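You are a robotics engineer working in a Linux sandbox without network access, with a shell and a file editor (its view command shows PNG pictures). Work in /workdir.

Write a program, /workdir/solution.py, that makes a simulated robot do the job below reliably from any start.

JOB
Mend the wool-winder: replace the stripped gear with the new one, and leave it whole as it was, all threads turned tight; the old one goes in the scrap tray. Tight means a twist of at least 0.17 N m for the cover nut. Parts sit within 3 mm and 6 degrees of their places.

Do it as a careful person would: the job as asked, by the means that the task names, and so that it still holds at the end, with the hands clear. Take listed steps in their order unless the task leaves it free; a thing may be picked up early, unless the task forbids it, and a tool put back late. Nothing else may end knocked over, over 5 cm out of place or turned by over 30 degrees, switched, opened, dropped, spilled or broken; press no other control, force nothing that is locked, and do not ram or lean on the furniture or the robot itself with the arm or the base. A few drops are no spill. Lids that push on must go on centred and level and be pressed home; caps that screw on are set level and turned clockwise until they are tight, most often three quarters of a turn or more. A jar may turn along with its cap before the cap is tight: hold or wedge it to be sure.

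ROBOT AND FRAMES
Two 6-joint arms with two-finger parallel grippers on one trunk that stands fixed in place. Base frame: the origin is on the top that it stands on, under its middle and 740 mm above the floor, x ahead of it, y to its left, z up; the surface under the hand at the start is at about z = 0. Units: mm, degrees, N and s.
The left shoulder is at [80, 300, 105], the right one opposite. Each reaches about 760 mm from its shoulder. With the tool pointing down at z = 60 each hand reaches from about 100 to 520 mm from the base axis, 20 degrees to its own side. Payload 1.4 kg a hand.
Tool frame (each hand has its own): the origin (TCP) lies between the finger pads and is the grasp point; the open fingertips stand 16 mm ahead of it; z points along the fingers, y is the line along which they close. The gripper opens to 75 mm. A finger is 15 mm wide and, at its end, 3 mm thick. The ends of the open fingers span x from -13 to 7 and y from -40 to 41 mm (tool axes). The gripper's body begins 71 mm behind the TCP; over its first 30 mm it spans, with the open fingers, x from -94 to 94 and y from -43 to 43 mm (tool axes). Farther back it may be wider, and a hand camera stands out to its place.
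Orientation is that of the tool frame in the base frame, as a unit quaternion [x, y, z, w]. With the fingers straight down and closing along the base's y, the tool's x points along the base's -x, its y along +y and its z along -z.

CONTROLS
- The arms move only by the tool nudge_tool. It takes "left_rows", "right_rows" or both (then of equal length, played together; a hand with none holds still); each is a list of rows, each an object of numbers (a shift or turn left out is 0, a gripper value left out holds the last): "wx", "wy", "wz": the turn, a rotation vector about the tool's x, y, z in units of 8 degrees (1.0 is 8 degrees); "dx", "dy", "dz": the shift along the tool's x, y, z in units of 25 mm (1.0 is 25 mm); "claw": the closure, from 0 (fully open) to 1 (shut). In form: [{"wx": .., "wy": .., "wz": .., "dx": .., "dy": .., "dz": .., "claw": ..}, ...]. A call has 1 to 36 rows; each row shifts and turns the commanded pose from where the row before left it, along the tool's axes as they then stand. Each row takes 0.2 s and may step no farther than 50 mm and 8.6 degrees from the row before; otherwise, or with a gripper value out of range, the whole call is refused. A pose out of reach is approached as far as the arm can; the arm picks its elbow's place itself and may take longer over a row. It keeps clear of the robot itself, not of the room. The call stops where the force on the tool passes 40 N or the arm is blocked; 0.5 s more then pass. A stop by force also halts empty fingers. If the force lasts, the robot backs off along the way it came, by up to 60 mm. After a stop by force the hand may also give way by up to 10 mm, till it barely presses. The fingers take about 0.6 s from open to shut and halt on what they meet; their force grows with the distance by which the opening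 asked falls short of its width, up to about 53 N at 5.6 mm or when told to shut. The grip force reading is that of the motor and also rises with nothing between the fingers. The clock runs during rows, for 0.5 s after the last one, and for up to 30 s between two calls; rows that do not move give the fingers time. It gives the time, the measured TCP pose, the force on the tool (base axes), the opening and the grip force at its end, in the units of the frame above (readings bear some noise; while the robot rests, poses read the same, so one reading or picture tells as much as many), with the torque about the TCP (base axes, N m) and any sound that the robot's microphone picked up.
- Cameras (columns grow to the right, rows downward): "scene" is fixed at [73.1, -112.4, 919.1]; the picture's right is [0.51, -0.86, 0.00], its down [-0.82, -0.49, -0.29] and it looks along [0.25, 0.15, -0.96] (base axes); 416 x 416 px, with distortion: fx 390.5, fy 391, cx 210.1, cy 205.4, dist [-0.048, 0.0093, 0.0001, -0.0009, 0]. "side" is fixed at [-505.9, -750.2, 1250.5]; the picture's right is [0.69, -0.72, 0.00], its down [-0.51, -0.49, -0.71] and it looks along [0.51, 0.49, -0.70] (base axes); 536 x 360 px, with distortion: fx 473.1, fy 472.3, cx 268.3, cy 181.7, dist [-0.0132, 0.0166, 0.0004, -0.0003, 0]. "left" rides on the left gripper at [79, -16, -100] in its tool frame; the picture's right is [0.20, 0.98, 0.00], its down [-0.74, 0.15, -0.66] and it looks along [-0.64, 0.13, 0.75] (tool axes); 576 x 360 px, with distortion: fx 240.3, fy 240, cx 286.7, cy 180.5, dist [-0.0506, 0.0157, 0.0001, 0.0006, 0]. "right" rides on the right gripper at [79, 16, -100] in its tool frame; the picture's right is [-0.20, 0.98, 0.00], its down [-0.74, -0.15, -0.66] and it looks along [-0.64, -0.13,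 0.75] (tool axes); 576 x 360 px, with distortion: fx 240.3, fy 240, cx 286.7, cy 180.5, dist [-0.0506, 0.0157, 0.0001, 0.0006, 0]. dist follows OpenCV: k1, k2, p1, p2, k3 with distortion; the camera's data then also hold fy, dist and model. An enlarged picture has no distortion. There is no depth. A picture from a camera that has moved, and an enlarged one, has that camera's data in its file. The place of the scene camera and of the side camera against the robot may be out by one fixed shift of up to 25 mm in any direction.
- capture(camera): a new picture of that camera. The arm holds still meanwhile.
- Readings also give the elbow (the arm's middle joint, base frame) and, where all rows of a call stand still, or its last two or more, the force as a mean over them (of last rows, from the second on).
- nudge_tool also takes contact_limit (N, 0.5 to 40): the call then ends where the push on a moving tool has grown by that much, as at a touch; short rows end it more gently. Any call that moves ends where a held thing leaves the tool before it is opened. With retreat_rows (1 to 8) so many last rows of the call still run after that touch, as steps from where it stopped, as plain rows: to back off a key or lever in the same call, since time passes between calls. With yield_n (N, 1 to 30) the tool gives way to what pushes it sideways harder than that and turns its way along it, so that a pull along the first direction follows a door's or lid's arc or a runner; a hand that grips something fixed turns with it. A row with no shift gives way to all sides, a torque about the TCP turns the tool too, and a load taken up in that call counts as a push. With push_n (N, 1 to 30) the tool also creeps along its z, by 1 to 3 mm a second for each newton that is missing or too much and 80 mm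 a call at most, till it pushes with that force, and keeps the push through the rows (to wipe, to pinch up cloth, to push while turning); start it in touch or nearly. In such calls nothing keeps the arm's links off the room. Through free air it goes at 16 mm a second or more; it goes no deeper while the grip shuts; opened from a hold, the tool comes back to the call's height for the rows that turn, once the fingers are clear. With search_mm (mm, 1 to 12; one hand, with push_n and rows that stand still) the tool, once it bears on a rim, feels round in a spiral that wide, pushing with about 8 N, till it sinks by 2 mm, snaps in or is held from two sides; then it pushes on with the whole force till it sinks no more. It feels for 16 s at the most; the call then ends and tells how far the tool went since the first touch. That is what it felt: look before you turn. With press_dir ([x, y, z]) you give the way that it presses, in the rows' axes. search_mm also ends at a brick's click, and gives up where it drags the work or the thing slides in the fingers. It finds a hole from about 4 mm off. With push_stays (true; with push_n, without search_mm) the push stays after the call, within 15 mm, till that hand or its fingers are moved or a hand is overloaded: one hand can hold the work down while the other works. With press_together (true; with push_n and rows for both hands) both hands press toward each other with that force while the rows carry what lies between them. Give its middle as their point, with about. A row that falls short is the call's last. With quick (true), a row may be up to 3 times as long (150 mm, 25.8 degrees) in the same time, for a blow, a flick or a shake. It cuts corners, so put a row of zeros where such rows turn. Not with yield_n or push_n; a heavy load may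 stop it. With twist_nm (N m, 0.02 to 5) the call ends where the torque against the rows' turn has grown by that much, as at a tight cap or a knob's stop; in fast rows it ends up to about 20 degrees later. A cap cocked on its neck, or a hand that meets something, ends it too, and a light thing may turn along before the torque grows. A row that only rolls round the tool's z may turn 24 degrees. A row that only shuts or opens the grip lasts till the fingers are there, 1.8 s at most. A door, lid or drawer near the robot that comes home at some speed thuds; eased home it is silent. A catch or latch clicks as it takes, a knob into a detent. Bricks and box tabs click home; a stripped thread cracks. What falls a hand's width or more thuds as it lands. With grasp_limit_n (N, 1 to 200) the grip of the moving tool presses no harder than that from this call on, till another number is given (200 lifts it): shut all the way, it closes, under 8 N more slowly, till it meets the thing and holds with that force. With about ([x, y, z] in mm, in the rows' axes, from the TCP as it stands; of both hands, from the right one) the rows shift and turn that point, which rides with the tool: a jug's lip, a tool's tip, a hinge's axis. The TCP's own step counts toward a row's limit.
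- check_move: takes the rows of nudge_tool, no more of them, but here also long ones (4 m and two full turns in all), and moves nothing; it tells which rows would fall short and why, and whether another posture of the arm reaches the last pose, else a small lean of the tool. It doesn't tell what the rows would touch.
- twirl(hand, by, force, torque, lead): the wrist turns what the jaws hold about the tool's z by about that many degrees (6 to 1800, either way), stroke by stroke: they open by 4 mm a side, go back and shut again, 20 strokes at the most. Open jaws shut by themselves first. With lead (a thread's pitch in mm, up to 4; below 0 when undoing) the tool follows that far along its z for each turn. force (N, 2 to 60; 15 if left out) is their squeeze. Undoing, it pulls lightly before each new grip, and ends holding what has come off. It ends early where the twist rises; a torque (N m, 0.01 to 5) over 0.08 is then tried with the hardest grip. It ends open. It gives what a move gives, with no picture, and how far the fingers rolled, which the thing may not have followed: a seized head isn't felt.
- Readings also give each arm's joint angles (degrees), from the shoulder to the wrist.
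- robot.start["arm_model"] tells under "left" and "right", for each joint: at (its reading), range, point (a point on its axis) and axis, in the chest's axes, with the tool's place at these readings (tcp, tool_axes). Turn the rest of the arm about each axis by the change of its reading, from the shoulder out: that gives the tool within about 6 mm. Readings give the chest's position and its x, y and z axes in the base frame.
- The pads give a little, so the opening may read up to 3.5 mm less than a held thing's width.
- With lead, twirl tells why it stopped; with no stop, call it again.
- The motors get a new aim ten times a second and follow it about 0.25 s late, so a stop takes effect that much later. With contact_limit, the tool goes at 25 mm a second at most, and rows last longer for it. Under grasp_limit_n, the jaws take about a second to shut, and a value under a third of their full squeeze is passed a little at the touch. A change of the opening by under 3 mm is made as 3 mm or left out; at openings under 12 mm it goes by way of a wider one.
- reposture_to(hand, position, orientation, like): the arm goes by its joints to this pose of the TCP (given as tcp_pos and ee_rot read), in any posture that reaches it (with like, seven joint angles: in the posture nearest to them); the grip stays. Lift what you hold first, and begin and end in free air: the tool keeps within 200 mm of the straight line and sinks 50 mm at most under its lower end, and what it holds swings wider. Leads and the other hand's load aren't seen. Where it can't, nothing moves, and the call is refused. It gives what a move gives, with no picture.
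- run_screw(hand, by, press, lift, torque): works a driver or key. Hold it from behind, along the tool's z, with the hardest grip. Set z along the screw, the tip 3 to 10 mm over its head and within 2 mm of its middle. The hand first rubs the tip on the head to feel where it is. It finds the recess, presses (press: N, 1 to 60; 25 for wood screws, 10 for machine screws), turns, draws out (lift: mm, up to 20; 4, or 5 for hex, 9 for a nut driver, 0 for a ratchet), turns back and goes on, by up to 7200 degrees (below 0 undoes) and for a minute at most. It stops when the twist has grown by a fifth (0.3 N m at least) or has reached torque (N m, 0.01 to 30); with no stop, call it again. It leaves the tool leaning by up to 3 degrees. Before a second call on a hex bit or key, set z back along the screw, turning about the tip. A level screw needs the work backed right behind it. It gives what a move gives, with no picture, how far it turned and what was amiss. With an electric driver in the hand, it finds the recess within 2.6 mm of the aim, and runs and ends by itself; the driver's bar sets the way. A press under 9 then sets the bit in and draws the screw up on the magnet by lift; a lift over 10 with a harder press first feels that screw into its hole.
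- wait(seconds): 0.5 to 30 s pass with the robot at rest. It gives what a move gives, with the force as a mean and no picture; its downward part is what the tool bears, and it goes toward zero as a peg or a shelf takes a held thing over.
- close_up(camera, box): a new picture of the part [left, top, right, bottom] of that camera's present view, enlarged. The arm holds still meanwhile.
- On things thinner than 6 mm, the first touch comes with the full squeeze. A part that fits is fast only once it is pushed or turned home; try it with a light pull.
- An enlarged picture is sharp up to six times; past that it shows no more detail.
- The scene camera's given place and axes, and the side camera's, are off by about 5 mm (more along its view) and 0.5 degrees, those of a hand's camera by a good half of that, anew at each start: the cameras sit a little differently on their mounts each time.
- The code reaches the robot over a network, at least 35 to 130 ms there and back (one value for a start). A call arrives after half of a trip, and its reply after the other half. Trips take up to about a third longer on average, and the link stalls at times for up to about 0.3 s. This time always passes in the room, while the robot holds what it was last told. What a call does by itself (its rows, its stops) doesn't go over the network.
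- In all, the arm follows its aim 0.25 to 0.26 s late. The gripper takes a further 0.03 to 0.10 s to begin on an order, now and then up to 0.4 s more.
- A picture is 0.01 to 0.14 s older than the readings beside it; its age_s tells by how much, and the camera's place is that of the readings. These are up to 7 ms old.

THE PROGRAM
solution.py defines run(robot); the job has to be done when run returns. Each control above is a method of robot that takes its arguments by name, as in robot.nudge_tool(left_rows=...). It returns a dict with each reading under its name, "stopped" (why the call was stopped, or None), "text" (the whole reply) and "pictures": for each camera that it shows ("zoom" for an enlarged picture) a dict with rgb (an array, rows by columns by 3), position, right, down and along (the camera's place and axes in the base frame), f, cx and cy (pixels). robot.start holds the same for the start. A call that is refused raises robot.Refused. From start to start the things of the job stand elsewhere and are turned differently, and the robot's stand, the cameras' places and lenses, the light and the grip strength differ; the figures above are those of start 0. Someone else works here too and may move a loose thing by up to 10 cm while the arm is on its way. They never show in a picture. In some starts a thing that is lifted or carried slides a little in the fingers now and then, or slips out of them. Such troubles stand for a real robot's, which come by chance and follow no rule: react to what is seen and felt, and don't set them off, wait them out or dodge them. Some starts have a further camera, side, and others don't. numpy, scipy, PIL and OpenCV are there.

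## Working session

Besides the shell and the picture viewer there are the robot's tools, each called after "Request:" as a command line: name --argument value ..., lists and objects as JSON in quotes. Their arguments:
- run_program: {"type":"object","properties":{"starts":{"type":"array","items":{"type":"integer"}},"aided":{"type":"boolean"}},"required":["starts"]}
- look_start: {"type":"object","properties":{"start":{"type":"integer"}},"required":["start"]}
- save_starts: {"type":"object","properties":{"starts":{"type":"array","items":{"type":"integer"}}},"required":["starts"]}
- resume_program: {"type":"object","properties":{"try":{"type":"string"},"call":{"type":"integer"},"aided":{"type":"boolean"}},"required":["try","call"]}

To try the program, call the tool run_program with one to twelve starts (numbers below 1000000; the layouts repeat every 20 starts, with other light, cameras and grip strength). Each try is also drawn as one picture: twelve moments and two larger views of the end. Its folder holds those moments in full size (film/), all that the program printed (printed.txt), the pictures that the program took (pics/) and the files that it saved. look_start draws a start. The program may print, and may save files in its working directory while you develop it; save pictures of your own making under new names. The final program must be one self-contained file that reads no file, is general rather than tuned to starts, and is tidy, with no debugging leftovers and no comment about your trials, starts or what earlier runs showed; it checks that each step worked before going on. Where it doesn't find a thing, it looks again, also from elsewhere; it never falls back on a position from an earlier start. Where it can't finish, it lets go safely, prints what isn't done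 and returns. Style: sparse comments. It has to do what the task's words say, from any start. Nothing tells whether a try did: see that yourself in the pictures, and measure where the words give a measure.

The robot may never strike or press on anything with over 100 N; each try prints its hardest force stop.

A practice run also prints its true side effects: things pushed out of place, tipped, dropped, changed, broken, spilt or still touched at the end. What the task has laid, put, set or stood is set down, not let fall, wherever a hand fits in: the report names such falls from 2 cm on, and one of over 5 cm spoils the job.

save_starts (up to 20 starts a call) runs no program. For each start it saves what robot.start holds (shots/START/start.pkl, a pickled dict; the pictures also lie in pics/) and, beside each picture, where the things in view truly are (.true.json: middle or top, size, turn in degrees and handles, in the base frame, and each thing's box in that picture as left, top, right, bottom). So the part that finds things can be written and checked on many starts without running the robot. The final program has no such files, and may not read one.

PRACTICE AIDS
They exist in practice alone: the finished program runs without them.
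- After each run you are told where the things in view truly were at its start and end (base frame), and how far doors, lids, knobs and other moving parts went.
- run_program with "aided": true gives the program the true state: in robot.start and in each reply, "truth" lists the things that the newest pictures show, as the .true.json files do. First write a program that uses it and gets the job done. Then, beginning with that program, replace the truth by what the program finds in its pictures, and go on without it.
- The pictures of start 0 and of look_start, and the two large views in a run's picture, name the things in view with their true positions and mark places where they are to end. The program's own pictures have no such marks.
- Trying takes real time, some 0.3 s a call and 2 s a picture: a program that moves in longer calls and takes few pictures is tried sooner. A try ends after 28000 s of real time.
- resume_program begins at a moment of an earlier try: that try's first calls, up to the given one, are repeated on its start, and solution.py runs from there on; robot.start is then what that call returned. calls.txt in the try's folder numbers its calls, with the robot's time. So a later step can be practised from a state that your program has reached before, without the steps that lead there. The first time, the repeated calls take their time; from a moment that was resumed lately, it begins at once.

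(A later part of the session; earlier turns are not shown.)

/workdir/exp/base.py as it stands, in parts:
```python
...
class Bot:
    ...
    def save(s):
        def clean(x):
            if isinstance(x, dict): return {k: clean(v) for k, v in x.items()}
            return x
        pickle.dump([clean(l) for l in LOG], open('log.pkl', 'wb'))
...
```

Request:
run_program --starts '[72,73,74,75,76,77,78,79,82,85,89,91]'

```text
start 72: the program ran to its end; ended at 1629 s after 1074 calls; force stops 0; side effects: none; picture: runs/030_start72/film.png
truly, at the start (base frame, mm): winder base middle [334.0, 187.0, 52.0], turned -90.0 degrees; gear cover middle [334.0, 202.0, 48.0], turned -90.0 degrees; drive gear middle [334.0, 239.0, 38.0], turned -90.0 degrees; new gear middle [186.0, -96.0, 15.0], turned -55.0 degrees; cover nut middle [333.0, 293.0, 53.0], turned -90.0 degrees; cover nut middle [335.0, 111.0, 53.0], turned -90.0 degrees; hand wheel middle [334.0, 239.0, 65.0], turned -90.0 degrees; winding cone middle [334.0, 164.0, 84.0], turned -78.0 degrees; stripped gear middle [334.0, 194.0, 29.0], turned -82.0 degrees; scrap top [352.0, -218.0, 10.0], turned -89.0 degrees; scrap tray middle [352.0, -218.0, 17.0], turned -89.0 degrees; winder leaflet middle [572.0, 159.0, 133.0], turned -86.0 degrees; project board middle [285.0, 75.0, 3.0], turned -89.0 degrees
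truly, at the end (base frame, mm): winder base middle [335.0, 189.0, 52.0], turned -90.0 degrees; gear cover middle [334.0, 203.0, 48.0], turned -90.0 degrees; drive gear middle [335.0, 240.0, 38.0], turned -90.0 degrees; new gear middle [335.0, 196.0, 29.0], turned 113.0 degrees; cover nut middle [335.0, 295.0, 53.0], turned 112.0 degrees; cover nut middle [335.0, 113.0, 53.0], turned -175.0 degrees; hand wheel middle [335.0, 240.0, 65.0], turned -89.0 degrees; winding cone middle [335.0, 166.0, 84.0], turned -79.0 degrees; stripped gear middle [355.0, -220.0, 19.0], turned 135.0 degrees; scrap top [352.0, -218.0, 10.0], turned -89.0 degrees; scrap tray middle [352.0, -218.0, 17.0], turned -89.0 degrees; project board middle [285.0, 76.0, 3.0], turned -89.0 degrees
Setback: the new gear is not where it was
Setback: the new gear lies too far off

start 73: the program ran to its end; ended at 1721 s after 1133 calls; force stops 0; side effects: none; picture: runs/030_start73/film.png
truly, at the start (base frame, mm): winder base middle [221.0, 203.0, 52.0], turned -92.0 degrees; gear cover middle [221.0, 218.0, 48.0], turned -92.0 degrees; drive gear middle [222.0, 255.0, 38.0], turned -92.0 degrees; new gear middle [198.0, 12.0, 15.0], turned 102.0 degrees; cover nut middle [224.0, 309.0, 53.0], turned -92.0 degrees; cover nut middle [218.0, 127.0, 53.0], turned -92.0 degrees; hand wheel middle [222.0, 255.0, 65.0], turned -92.0 degrees; winding cone middle [220.0, 180.0, 84.0], turned -81.0 degrees; scrap top [373.0, -257.0, 10.0], turned -86.0 degrees; scrap tray middle [373.0, -257.0, 17.0], turned -86.0 degrees; winder leaflet middle [580.0, 80.0, 133.0], turned -90.0 degrees; project board middle [291.0, 33.0, 3.0], turned -86.0 degrees
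truly, at the end (base frame, mm): winder base middle [221.0, 204.0, 52.0], turned -92.0 degrees; gear cover middle [222.0, 218.0, 48.0], turned -92.0 degrees; drive gear middle [222.0, 256.0, 38.0], turned -91.0 degrees; new gear middle [221.0, 211.0, 29.0], turned -114.0 degrees; cover nut middle [224.0, 310.0, 53.0], turned 140.0 degrees; cover nut middle [219.0, 128.0, 53.0], turned 153.0 degrees; hand wheel middle [222.0, 256.0, 65.0], turned -88.0 degrees; winding cone middle [221.0, 181.0, 84.0], turned -80.0 degrees; stripped gear middle [376.0, -258.0, 19.0], turned 61.0 degrees; scrap top [373.0, -257.0, 10.0], turned -86.0 degrees; scrap tray middle [373.0, -257.0, 17.0], turned -86.0 degrees
Setback: the hand wheel has slipped out
Setback: the hand wheel has slipped out
Setback: the fingers have missed the hand wheel

start 74: the program ran to its end; ended at 1469 s after 988 calls; force stops 0; side effects: none; picture: runs/030_start74/film.png
truly, at the start (base frame, mm): winder base middle [290.0, 43.0, 52.0], turned -130.0 degrees; gear cover middle [300.0, 54.0, 48.0], turned -130.0 degrees; new gear middle [193.0, -165.0, 15.0], turned -178.0 degrees; cover nut middle [357.0, 124.0, 53.0], turned -130.0 degrees; cover nut middle [242.0, -16.0, 53.0], turned -130.0 degrees; hand wheel middle [323.0, 83.0, 65.0], turned -130.0 degrees; winding cone middle [275.0, 25.0, 84.0], turned -118.0 degrees; scrap top [223.0, -379.0, 10.0], turned -73.0 degrees; scrap tray middle [223.0, -379.0, 17.0], turned -73.0 degrees; project board middle [298.0, -92.0, 3.0], turned -90.0 degrees; winder leaflet middle [566.0, -44.0, 133.0], turned -90.0 degrees
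truly, at the end (base frame, mm): winder base middle [294.0, 43.0, 52.0], turned -131.0 degrees; gear cover middle [303.0, 54.0, 48.0], turned -131.0 degrees; drive gear middle [327.0, 83.0, 38.0], turned -131.0 degrees; new gear middle [298.0, 49.0, 29.0], turned 42.0 degrees; cover nut middle [363.0, 124.0, 53.0], turned -82.0 degrees; cover nut middle [244.0, -14.0, 53.0], turned 13.0 degrees; hand wheel middle [327.0, 83.0, 65.0], turned -128.0 degrees; winding cone middle [279.0, 26.0, 84.0], turned -120.0 degrees; stripped gear middle [222.0, -379.0, 19.0], turned 43.0 degrees; scrap top [223.0, -379.0, 10.0], turned -73.0 degrees; scrap tray middle [223.0, -379.0, 17.0], turned -73.0 degrees; project board middle [297.0, -92.0, 3.0], turned -90.0 degrees

start 75: the program ran to its end; ended at 1644 s after 1194 calls; force stops 0; side effects: none; picture: runs/030_start75/film.png
truly, at the start (base frame, mm): winder base middle [224.0, 164.0, 52.0], turned -79.0 degrees; gear cover middle [221.0, 179.0, 48.0], turned -79.0 degrees; drive gear middle [214.0, 215.0, 38.0], turned -79.0 degrees; new gear middle [228.0, -285.0, 15.0], turned -98.0 degrees; cover nut middle [204.0, 268.0, 53.0], turned -79.0 degrees; cover nut middle [238.0, 89.0, 53.0], turned -79.0 degrees; hand wheel middle [214.0, 215.0, 65.0], turned -79.0 degrees; winding cone middle [228.0, 141.0, 84.0], turned -68.0 degrees; stripped gear middle [223.0, 171.0, 29.0], turned -72.0 degrees; scrap top [371.0, -324.0, 10.0], turned -87.0 degrees; scrap tray middle [371.0, -324.0, 17.0], turned -87.0 degrees; winder leaflet middle [576.0, -132.0, 133.0], turned -87.0 degrees; project board middle [296.0, -32.0, 3.0], turned -87.0 degrees
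truly, at the end (base frame, mm): winder base middle [226.0, 163.0, 52.0], turned -78.0 degrees; gear cover middle [224.0, 178.0, 48.0], turned -78.0 degrees; drive gear middle [216.0, 214.0, 38.0], turned -78.0 degrees; new gear middle [224.0, 171.0, 29.0], turned -26.0 degrees; cover nut middle [205.0, 267.0, 53.0], turned 125.0 degrees; cover nut middle [241.0, 89.0, 53.0], turned 166.0 degrees; hand wheel middle [216.0, 214.0, 65.0], turned -76.0 degrees; winding cone middle [231.0, 141.0, 84.0], turned -66.0 degrees; stripped gear middle [370.0, -325.0, 19.0], turned 179.0 degrees; scrap top [371.0, -324.0, 10.0], turned -87.0 degrees; scrap tray middle [371.0, -324.0, 17.0], turned -87.0 degrees

start 76: the program ran to its end; ended at 1588 s after 1030 calls; force stops 0; side effects: none; picture: runs/030_start76/film.png
truly, at the start (base frame, mm): winder base middle [320.0, 130.0, 52.0], turned -67.0 degrees; gear cover middle [314.0, 144.0, 48.0], turned -67.0 degrees; drive gear middle [299.0, 178.0, 38.0], turned -67.0 degrees; new gear middle [211.0, -48.0, 15.0], turned -113.0 degrees; spindle gear middle [329.0, 109.0, 38.0], turned -55.0 degrees; cover nut middle [278.0, 227.0, 53.0], turned -67.0 degrees; cover nut middle [350.0, 60.0, 53.0], turned -67.0 degrees; hand wheel middle [299.0, 178.0, 65.0], turned -67.0 degrees; winding cone middle [329.0, 109.0, 84.0], turned -55.0 degrees; stripped gear middle [317.0, 136.0, 29.0], turned -59.0 degrees; scrap top [247.0, -243.0, 10.0], turned 85.0 degrees; scrap tray middle [247.0, -243.0, 17.0], turned 85.0 degrees; winder leaflet middle [580.0, 80.0, 133.0], turned -90.0 degrees; project board middle [298.0, 46.0, 3.0], turned -85.0 degrees
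truly, at the end (base frame, mm): winder base middle [319.0, 132.0, 52.0], turned -67.0 degrees; gear cover middle [313.0, 145.0, 48.0], turned -66.0 degrees; drive gear middle [299.0, 179.0, 38.0], turned -66.0 degrees; new gear middle [317.0, 138.0, 29.0], turned -119.0 degrees; spindle gear middle [328.0, 110.0, 38.0], turned -55.0 degrees; cover nut middle [277.0, 229.0, 53.0], turned 147.0 degrees; cover nut middle [350.0, 62.0, 53.0], turned 158.0 degrees; hand wheel middle [299.0, 179.0, 65.0], turned -63.0 degrees; winding cone middle [328.0, 110.0, 84.0], turned -55.0 degrees; stripped gear middle [246.0, -242.0, 19.0], turned -90.0 degrees; scrap top [247.0, -243.0, 10.0], turned 85.0 degrees; scrap tray middle [247.0, -243.0, 17.0], turned 85.0 degrees

start 77: the program ran to its end; ended at 1502 s after 1039 calls; force stops 0; side effects: none; picture: runs/030_start77/film.png
truly, at the start (base frame, mm): winder base middle [278.0, 106.0, 52.0], turned -102.0 degrees; gear cover middle [281.0, 121.0, 48.0], turned -102.0 degrees; drive gear middle [288.0, 157.0, 38.0], turned -102.0 degrees; new gear middle [168.0, 32.0, 15.0], turned 48.0 degrees; cover nut middle [299.0, 210.0, 53.0], turned -102.0 degrees; cover nut middle [263.0, 32.0, 53.0], turned -102.0 degrees; hand wheel middle [288.0, 157.0, 65.0], turned -102.0 degrees; winding cone middle [273.0, 84.0, 84.0], turned -90.0 degrees; stripped gear middle [279.0, 113.0, 29.0], turned -94.0 degrees; scrap top [310.0, -340.0, 10.0], turned -13.0 degrees; scrap tray middle [310.0, -340.0, 17.0], turned -13.0 degrees; project board middle [306.0, -85.0, 3.0], turned -89.0 degrees; winder leaflet middle [566.0, -61.0, 133.0], turned -90.0 degrees
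truly, at the end (base frame, mm): winder base middle [276.0, 107.0, 52.0], turned -102.0 degrees; gear cover middle [278.0, 122.0, 48.0], turned -102.0 degrees; drive gear middle [286.0, 158.0, 38.0], turned -102.0 degrees; new gear middle [278.0, 114.0, 29.0], turned -169.0 degrees; cover nut middle [298.0, 210.0, 53.0], turned 116.0 degrees; cover nut middle [260.0, 32.0, 53.0], turned 68.0 degrees; hand wheel middle [286.0, 158.0, 65.0], turned -99.0 degrees; winding cone middle [271.0, 84.0, 84.0], turned -90.0 degrees; stripped gear middle [316.0, -343.0, 19.0], turned -59.0 degrees; scrap top [310.0, -340.0, 10.0], turned -13.0 degrees; scrap tray middle [310.0, -340.0, 17.0], turned -13.0 degrees; project board middle [306.0, -85.0, 3.0], turned -89.0 degrees

start 78: the program ran to its end; ended at 1490 s after 1060 calls; force stops 0; side effects: none; picture: runs/030_start78/film.png
truly, at the start (base frame, mm): winder base middle [323.0, 163.0, 52.0], turned -117.0 degrees; gear cover middle [330.0, 176.0, 48.0], turned -117.0 degrees; drive gear middle [347.0, 210.0, 38.0], turned -117.0 degrees; new gear middle [196.0, -53.0, 15.0], turned 147.0 degrees; cover nut middle [371.0, 258.0, 53.0], turned -117.0 degrees; cover nut middle [289.0, 95.0, 53.0], turned -117.0 degrees; hand wheel middle [347.0, 210.0, 65.0], turned -117.0 degrees; winding cone middle [313.0, 143.0, 84.0], turned -105.0 degrees; scrap top [225.0, -170.0, 10.0], turned -102.0 degrees; project board middle [302.0, 124.0, 3.0], turned -87.0 degrees; scrap tray middle [225.0, -170.0, 17.0], turned -102.0 degrees; winder leaflet middle [578.0, 115.0, 133.0], turned -90.0 degrees
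truly, at the end (base frame, mm): winder base middle [323.0, 164.0, 52.0], turned -117.0 degrees; gear cover middle [330.0, 178.0, 48.0], turned -117.0 degrees; drive gear middle [347.0, 211.0, 38.0], turned -116.0 degrees; new gear middle [327.0, 171.0, 29.0], turned -34.0 degrees; cover nut middle [371.0, 259.0, 53.0], turned 101.0 degrees; cover nut middle [289.0, 96.0, 53.0], turned 112.0 degrees; hand wheel middle [347.0, 211.0, 65.0], turned -115.0 degrees; winding cone middle [313.0, 144.0, 84.0], turned -106.0 degrees; stripped gear middle [226.0, -170.0, 19.0], turned 166.0 degrees; scrap top [225.0, -170.0, 10.0], turned -102.0 degrees; scrap tray middle [225.0, -170.0, 17.0], turned -102.0 degrees; project board middle [302.0, 124.0, 3.0], turned -87.0 degrees
Setback: the new gear is not where it was

start 79: the program ran to its end; ended at 1511 s after 1040 calls; force stops 0; side effects: none; picture: runs/030_start79/film.png
truly, at the start (base frame, mm): winder base middle [332.0, 29.0, 52.0], turned -93.0 degrees; gear cover middle [333.0, 44.0, 48.0], turned -93.0 degrees; drive gear middle [335.0, 80.0, 38.0], turned -93.0 degrees; new gear middle [320.0, -195.0, 15.0], turned -105.0 degrees; cover nut middle [338.0, 134.0, 53.0], turned -93.0 degrees; cover nut middle [327.0, -47.0, 53.0], turned -93.0 degrees; hand wheel middle [335.0, 80.0, 65.0], turned -93.0 degrees; winding cone middle [330.0, 6.0, 84.0], turned -82.0 degrees; stripped gear middle [332.0, 36.0, 29.0], turned -86.0 degrees; scrap top [173.0, 7.0, 10.0], turned 86.0 degrees; winder leaflet middle [583.0, 106.0, 133.0], turned -89.0 degrees; project board middle [316.0, 55.0, 3.0], turned -89.0 degrees; scrap tray middle [172.0, 7.0, 17.0], turned 86.0 degrees
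truly, at the end (base frame, mm): winder base middle [331.0, 29.0, 52.0], turned -94.0 degrees; gear cover middle [332.0, 43.0, 48.0], turned -94.0 degrees; drive gear middle [334.0, 80.0, 38.0], turned -93.0 degrees; new gear middle [332.0, 35.0, 29.0], turned -101.0 degrees; cover nut middle [338.0, 134.0, 53.0], turned 122.0 degrees; cover nut middle [326.0, -47.0, 53.0], turned 174.0 degrees; hand wheel middle [334.0, 80.0, 65.0], turned -91.0 degrees; winding cone middle [330.0, 6.0, 84.0], turned -82.0 degrees; stripped gear middle [172.0, 8.0, 18.0], turned 30.0 degrees; scrap top [173.0, 7.0, 10.0], turned 86.0 degrees

start 82: the program ran to its end; ended at 1531 s after 1073 calls; force stops 1, the hardest at 40 N; side effects: none; picture: runs/030_start82/film.png
truly, at the start (base frame, mm): winder base middle [298.0, 108.0, 52.0], turned -100.0 degrees; gear cover middle [301.0, 122.0, 48.0], turned -100.0 degrees; drive gear middle [307.0, 159.0, 38.0], turned -100.0 degrees; new gear middle [248.0, -284.0, 15.0], turned 46.0 degrees; cover nut middle [317.0, 212.0, 53.0], turned -100.0 degrees; cover nut middle [285.0, 33.0, 53.0], turned -100.0 degrees; hand wheel middle [307.0, 159.0, 65.0], turned -100.0 degrees; winding cone middle [294.0, 85.0, 84.0], turned -89.0 degrees; stripped gear middle [299.0, 115.0, 29.0], turned -93.0 degrees; scrap top [196.0, -122.0, 10.0], turned 112.0 degrees; winder leaflet middle [583.0, -78.0, 133.0], turned -89.0 degrees; scrap tray middle [196.0, -122.0, 17.0], turned 112.0 degrees; project board middle [317.0, -46.0, 3.0], turned -91.0 degrees
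truly, at the end (base frame, mm): winder base middle [297.0, 109.0, 52.0], turned -100.0 degrees; gear cover middle [300.0, 124.0, 48.0], turned -100.0 degrees; drive gear middle [306.0, 160.0, 38.0], turned -100.0 degrees; new gear middle [298.0, 116.0, 29.0], turned 132.0 degrees; cover nut middle [316.0, 213.0, 53.0], turned 115.0 degrees; cover nut middle [283.0, 34.0, 53.0], turned -113.0 degrees; hand wheel middle [306.0, 160.0, 65.0], turned -97.0 degrees; winding cone middle [292.0, 86.0, 84.0], turned -89.0 degrees; stripped gear middle [196.0, -122.0, 19.0], turned 120.0 degrees; scrap top [196.0, -122.0, 10.0], turned 112.0 degrees; scrap tray middle [196.0, -122.0, 17.0], turned 112.0 degrees
Setback: the new gear is not where it was

start 85: the program ran to its end; ended at 1514 s after 1055 calls; force stops 0; side effects: none; picture: runs/030_start85/film.png
truly, at the start (base frame, mm): winder base middle [249.0, 110.0, 52.0], turned -73.0 degrees; gear cover middle [245.0, 125.0, 48.0], turned -73.0 degrees; drive gear middle [234.0, 160.0, 38.0], turned -73.0 degrees; new gear middle [202.0, -89.0, 15.0], turned 99.0 degrees; cover nut middle [218.0, 212.0, 53.0], turned -73.0 degrees; cover nut middle [271.0, 38.0, 53.0], turned -73.0 degrees; hand wheel middle [234.0, 160.0, 65.0], turned -73.0 degrees; winding cone middle [256.0, 88.0, 84.0], turned -62.0 degrees; stripped gear middle [247.0, 117.0, 29.0], turned -66.0 degrees; scrap top [330.0, -229.0, 10.0], turned -90.0 degrees; scrap tray middle [330.0, -229.0, 17.0], turned -90.0 degrees; winder leaflet middle [534.0, 131.0, 133.0], turned -90.0 degrees; project board middle [270.0, 66.0, 3.0], turned -90.0 degrees
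truly, at the end (base frame, mm): winder base middle [251.0, 110.0, 52.0], turned -73.0 degrees; gear cover middle [247.0, 125.0, 48.0], turned -73.0 degrees; drive gear middle [235.0, 160.0, 38.0], turned -72.0 degrees; new gear middle [249.0, 117.0, 29.0], turned 85.0 degrees; cover nut middle [219.0, 211.0, 53.0], turned 108.0 degrees; cover nut middle [274.0, 38.0, 53.0], turned 170.0 degrees; hand wheel middle [235.0, 160.0, 65.0], turned -70.0 degrees; winding cone middle [257.0, 88.0, 84.0], turned -62.0 degrees; stripped gear middle [334.0, -229.0, 19.0], turned -119.0 degrees; scrap top [330.0, -229.0, 10.0], turned -90.0 degrees; scrap tray middle [330.0, -229.0, 17.0], turned -90.0 degrees

start 89: the program ran to its end; ended at 1519 s after 1071 calls; force stops 1, the hardest at 80 N; side effects: none; picture: runs/030_start89/film.png
truly, at the start (base frame, mm): winder base middle [281.0, 212.0, 52.0], turned -89.0 degrees; gear cover middle [281.0, 227.0, 48.0], turned -89.0 degrees; drive gear middle [280.0, 264.0, 38.0], turned -89.0 degrees; new gear middle [264.0, -209.0, 15.0], turned -101.0 degrees; cover nut middle [279.0, 318.0, 53.0], turned -89.0 degrees; cover nut middle [282.0, 136.0, 53.0], turned -89.0 degrees; hand wheel middle [280.0, 264.0, 65.0], turned -89.0 degrees; winding cone middle [281.0, 189.0, 84.0], turned -78.0 degrees; scrap top [166.0, -118.0, 10.0], turned -113.0 degrees; winder leaflet middle [580.0, 130.0, 133.0], turned -90.0 degrees; project board middle [313.0, 38.0, 3.0], turned -92.0 degrees; scrap tray middle [166.0, -118.0, 17.0], turned -113.0 degrees
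truly, at the end (base frame, mm): winder base middle [281.0, 214.0, 52.0], turned -89.0 degrees; gear cover middle [280.0, 229.0, 48.0], turned -89.0 degrees; drive gear middle [280.0, 266.0, 38.0], turned -89.0 degrees; new gear middle [280.0, 221.0, 29.0], turned 143.0 degrees; cover nut middle [279.0, 320.0, 53.0], turned 130.0 degrees; cover nut middle [282.0, 138.0, 53.0], turned 174.0 degrees; hand wheel middle [280.0, 266.0, 65.0], turned -86.0 degrees; winding cone middle [281.0, 191.0, 84.0], turned -78.0 degrees; stripped gear middle [167.0, -117.0, 19.0], turned 75.0 degrees; scrap top [166.0, -118.0, 10.0], turned -113.0 degrees; scrap tray middle [166.0, -118.0, 17.0], turned -113.0 degrees
Setback: the cover does not stand upright yet

start 91: the program ran to its end; ended at 1367 s after 929 calls; force stops 0; side effects: none; picture: runs/030_start91/film.png
truly, at the start (base frame, mm): winder base middle [290.0, 166.0, 52.0], turned -124.0 degrees; gear cover middle [298.0, 178.0, 48.0], turned -124.0 degrees; drive gear middle [319.0, 209.0, 38.0], turned -124.0 degrees; new gear middle [211.0, -205.0, 15.0], turned -8.0 degrees; cover nut middle [350.0, 254.0, 53.0], turned -124.0 degrees; cover nut middle [247.0, 103.0, 53.0], turned -124.0 degrees; hand wheel middle [319.0, 209.0, 65.0], turned -124.0 degrees; winding cone middle [277.0, 147.0, 84.0], turned -113.0 degrees; stripped gear middle [294.0, 172.0, 29.0], turned -117.0 degrees; scrap top [324.0, -255.0, 10.0], turned -153.0 degrees; scrap tray middle [324.0, -255.0, 17.0], turned -153.0 degrees; project board middle [305.0, -29.0, 3.0], turned -89.0 degrees; winder leaflet middle [574.0, -26.0, 133.0], turned -90.0 degrees
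truly, at the end (base frame, mm): winder base middle [293.0, 168.0, 52.0], turned -126.0 degrees; gear cover middle [302.0, 180.0, 48.0], turned -126.0 degrees; drive gear middle [323.0, 210.0, 38.0], turned -126.0 degrees; new gear middle [297.0, 174.0, 29.0], turned 137.0 degrees; cover nut middle [354.0, 254.0, 53.0], turned 87.0 degrees; cover nut middle [248.0, 106.0, 53.0], turned 43.0 degrees; hand wheel middle [323.0, 210.0, 65.0], turned -124.0 degrees; winding cone middle [280.0, 149.0, 84.0], turned -115.0 degrees; stripped gear middle [325.0, -255.0, 19.0], turned 133.0 degrees; scrap top [324.0, -255.0, 10.0], turned -153.0 degrees; scrap tray middle [324.0, -255.0, 17.0], turned -153.0 degrees
```

```bash
cd /workdir
grep -v "nudge_tool$\|capture$\|close_up$" runs/030_start89/calls.txt | head; cat runs/030_start89/printed.txt; ls runs/030_start89/film; ls runs/030_start89/pics | grep -E "scene|side" | grep png
```

```text
47 61.2 s check_move
103 145.5 s check_move
Setback: the cover does not stand upright yet
00_0s.png
01_49s.png
02_92s.png
03_157s.png
04_260s.png
05_369s.png
06_574s.png
07_722s.png
08_892s.png
09_1109s.png
10_1297s.png
11_1519s.png
000_scene.png
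000_side.png
006_scene.png
489_scene.png
```

View /workdir/runs/030_start89/film.png

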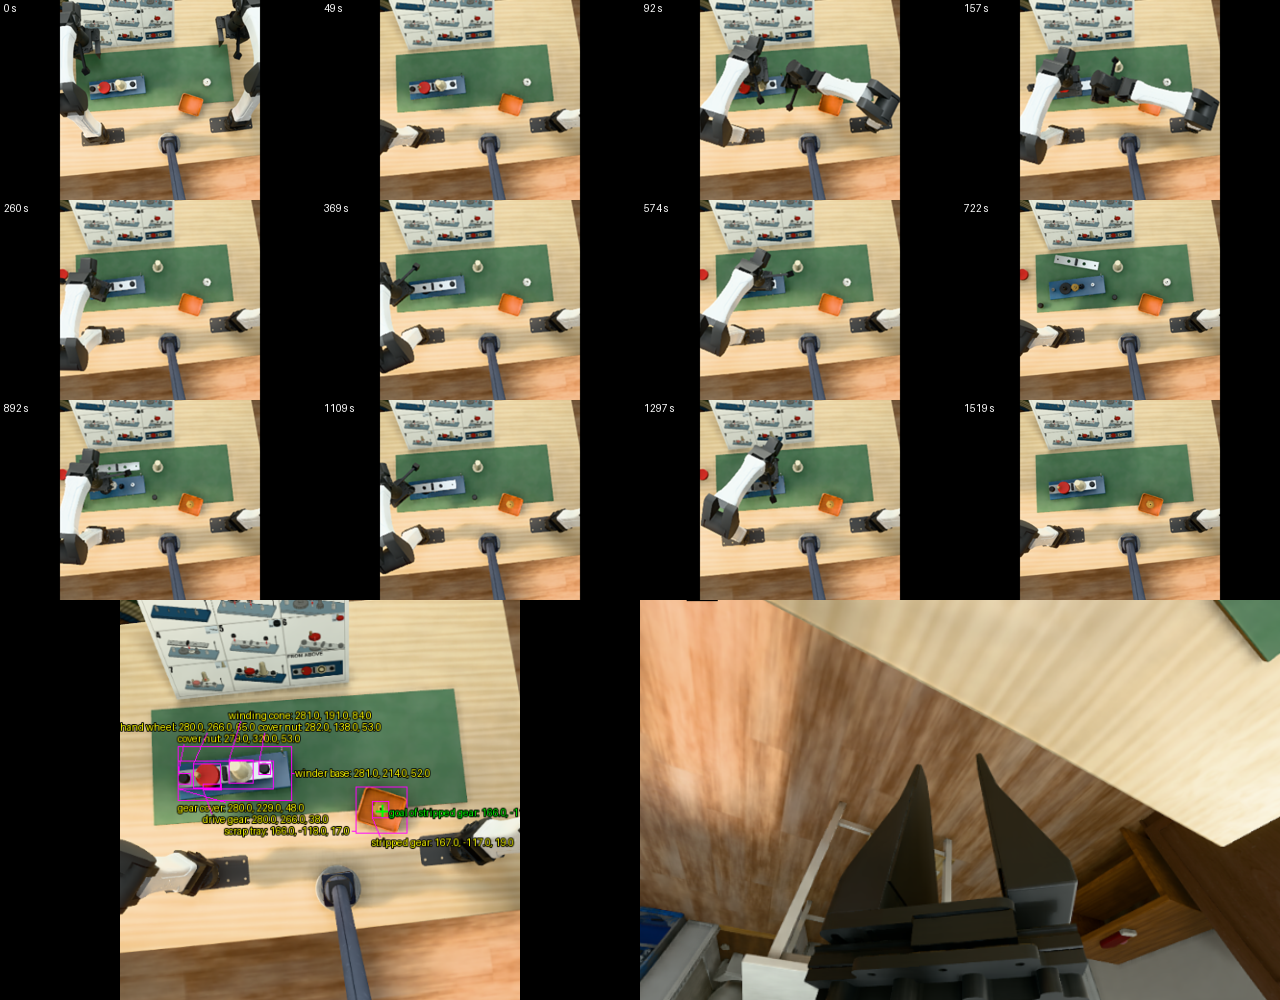

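```bash
cd /workdir && cat > /tmp/cl.sh <<'E'
awk -v a=$2 -v b=$3 'NR>=a && NR<=b {n=$4; sub("nudge_tool","n",n); sub("close_up","z",n); sub("capture","C",n); printf "%s%s:%.1f ", n,$1,$2-p} {p=$2} END{print ""}' /workdir/runs/$1/calls.txt
E
bash /tmp/cl.sh 030_start89 395 500; python3 - <<'E'
import json,glob,numpy as np
fs=sorted(glob.glob('/workdir/runs/030_start89/pics/*.json'),key=lambda f:int(f.split('/')[-1].split('_')[0]))
calls=[l.split() for l in open('/workdir/runs/030_start89/calls.txt')]
pc=[c for c in calls if c[3] in('capture','close_up')]
fs=[f for f in fs if not f.split('/')[-1].startswith('000')]
print(len(pc),len(fs))
for c,f in zip(pc,fs):
    if 400<int(c[0])<500:
        j=json.load(open(f)); print(c[0],c[1],f.split('/')[-1],np.round(j['position']) if 'position' in j else list(j))
E
```

```text
z395:0.1 z396:0.0 z397:0.1 n398:1.7 z399:0.0 n400:5.6 z401:0.1 n402:1.0 n403:2.5 n404:1.4 n405:0.9 n406:1.0 z407:0.0 n408:1.1 n409:3.4 C410:0.1 z411:0.0 z412:0.1 z413:0.0 n414:1.6 n415:1.9 n416:1.4 n417:3.2 z418:0.0 z419:0.1 z420:0.0 n421:3.3 z422:0.0 z423:0.1 z424:0.0 n425:1.2 n426:2.9 n427:1.0 n428:1.0 z429:0.0 z430:0.1 z431:0.0 n432:3.1 n433:2.6 n434:1.0 n435:2.6 C436:0.0 z437:0.1 z438:0.0 z439:0.1 n440:3.5 n441:0.9 C442:0.1 n443:4.2 n444:3.4 C445:0.0 n446:3.1 C447:0.0 n448:6.2 C449:0.0 z450:4.1 z451:0.1 z452:0.0 n453:1.6 n454:3.8 z455:0.0 z456:0.1 z457:0.0 n458:1.2 n459:2.0 n460:0.8 n461:0.7 n462:0.8 n463:0.7 n464:1.4 n465:2.9 z466:0.1 z467:0.0 z468:0.1 n469:2.9 z470:0.1 z471:0.0 z472:0.1 n473:1.1 n474:3.1 n475:1.0 n476:0.9 z477:0.1 z478:0.0 z479:0.0 n480:1.2 n481:4.4 C482:0.0 z483:0.1 z484:0.0 n485:1.3 n486:2.0 n487:0.7 n488:1.9 n489:3.2 z490:0.0 n491:6.7 z492:0.0 n493:1.1 n494:2.8 n495:1.6 n496:0.7 n497:1.0 z498:0.0 n499:5.4 n500:4.2 
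343 343
401 679.1 447_zoom.json [164. 103. 148.]
407 685.9 453_zoom.json [165. 104. 157.]
410 690.5 456_left.json [204. 211. 189.]
411 690.5 457_zoom.json [204. 211. 189.]
412 690.6 458_zoom.json [204. 211. 189.]
413 690.6 459_zoom.json [204. 211. 189.]
418 698.7 464_zoom.json [206. 210. 184.]
419 698.8 465_zoom.json [206. 210. 184.]
420 698.8 466_zoom.json [206. 210. 184.]
422 702.1 468_zoom.json [300. 189. 148.]
423 702.2 469_zoom.json [300. 189. 148.]
424 702.2 470_zoom.json [300. 190. 148.]
429 708.3 475_zoom.json [300. 191. 154.]
430 708.4 476_zoom.json [300. 191. 154.]
431 708.4 477_zoom.json [300. 191. 154.]
436 717.7 483_left.json [166. 242. 257.]
437 717.8 484_zoom.json [166. 242. 257.]
438 717.8 485_zoom.json [166. 242. 257.]
439 717.9 486_zoom.json [166. 242. 257.]
442 722.4 489_scene.json [  84.   22. 1008.]
445 730.0 492_left.json [275. 230. 236.]
447 733.1 494_left.json [383.  82. 233.]
449 739.3 496_left.json [414. 347. 236.]
450 743.4 497_zoom.json [414. 347. 236.]
451 743.5 498_zoom.json [414. 347. 236.]
452 743.5 499_zoom.json [414. 347. 236.]
455 748.9 502_zoom.json [316. 216. 152.]
456 749.0 503_zoom.json [316. 217. 152.]
457 749.0 504_zoom.json [316. 217. 152.]
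466 759.6 513_zoom.json [316. 216. 140.]
467 759.6 514_zoom.json [315. 216. 140.]
468 759.7 515_zoom.json [315. 216. 140.]
470 762.7 518_zoom.json [290. 192. 142.]
471 762.7 519_zoom.json [290. 192. 142.]
472 762.8 520_zoom.json [290. 192. 142.]
477 769.0 525_zoom.json [289. 194. 147.]
478 769.0 526_zoom.json [289. 194. 147.]
479 769.0 527_zoom.json [289. 194. 147.]
482 774.6 530_left.json [296. 141. 173.]
483 774.7 531_zoom.json [296. 141. 173.]
484 774.7 532_zoom.json [296. 141. 173.]
490 783.8 538_zoom.json [297. 142. 168.]
492 790.5 540_zoom.json [223.  49. 158.]
498 797.7 546_zoom.json [221.  49. 165.]
```

```bash
cd /workdir && cat mont.py | head -20; python3 - <<'E'
from PIL import Image
n=[468,469,470,475,476,477,502,503,504]
ims=[Image.open(f'/workdir/runs/030_start89/pics/{k}_zoom.png').convert('RGB').resize((560,350)) for k in n]
o=Image.new('RGB',(1680,1050))
for i,m in enumerate(ims): o.paste(m,(i%3*560,i//3*350))
o.save('/workdir/pics/m.png')
E
```

```text
import sys
from PIL import Image
def mont(files, out, cols=3, scale=1.0):
    ims=[Image.open(f).convert('RGB') if isinstance(f,str) else Image.fromarray(f) for f in files]
    ims=[i.resize((int(i.width*scale),int(i.height*scale)),Image.LANCZOS) for i in ims]
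    w=max(i.width for i in ims);h=max(i.height for i in ims)
    rows=(len(ims)+cols-1)//cols
    W=Image.new('RGB',(w*cols,h*rows))
    for k,i in enumerate(ims): W.paste(i,(w*(k%cols),h*(k//cols)))
    W.save(out)
if __name__=='__main__':
    mont(sys.argv[4:],sys.argv[1],int(sys.argv[2]),float(sys.argv[3]))
```

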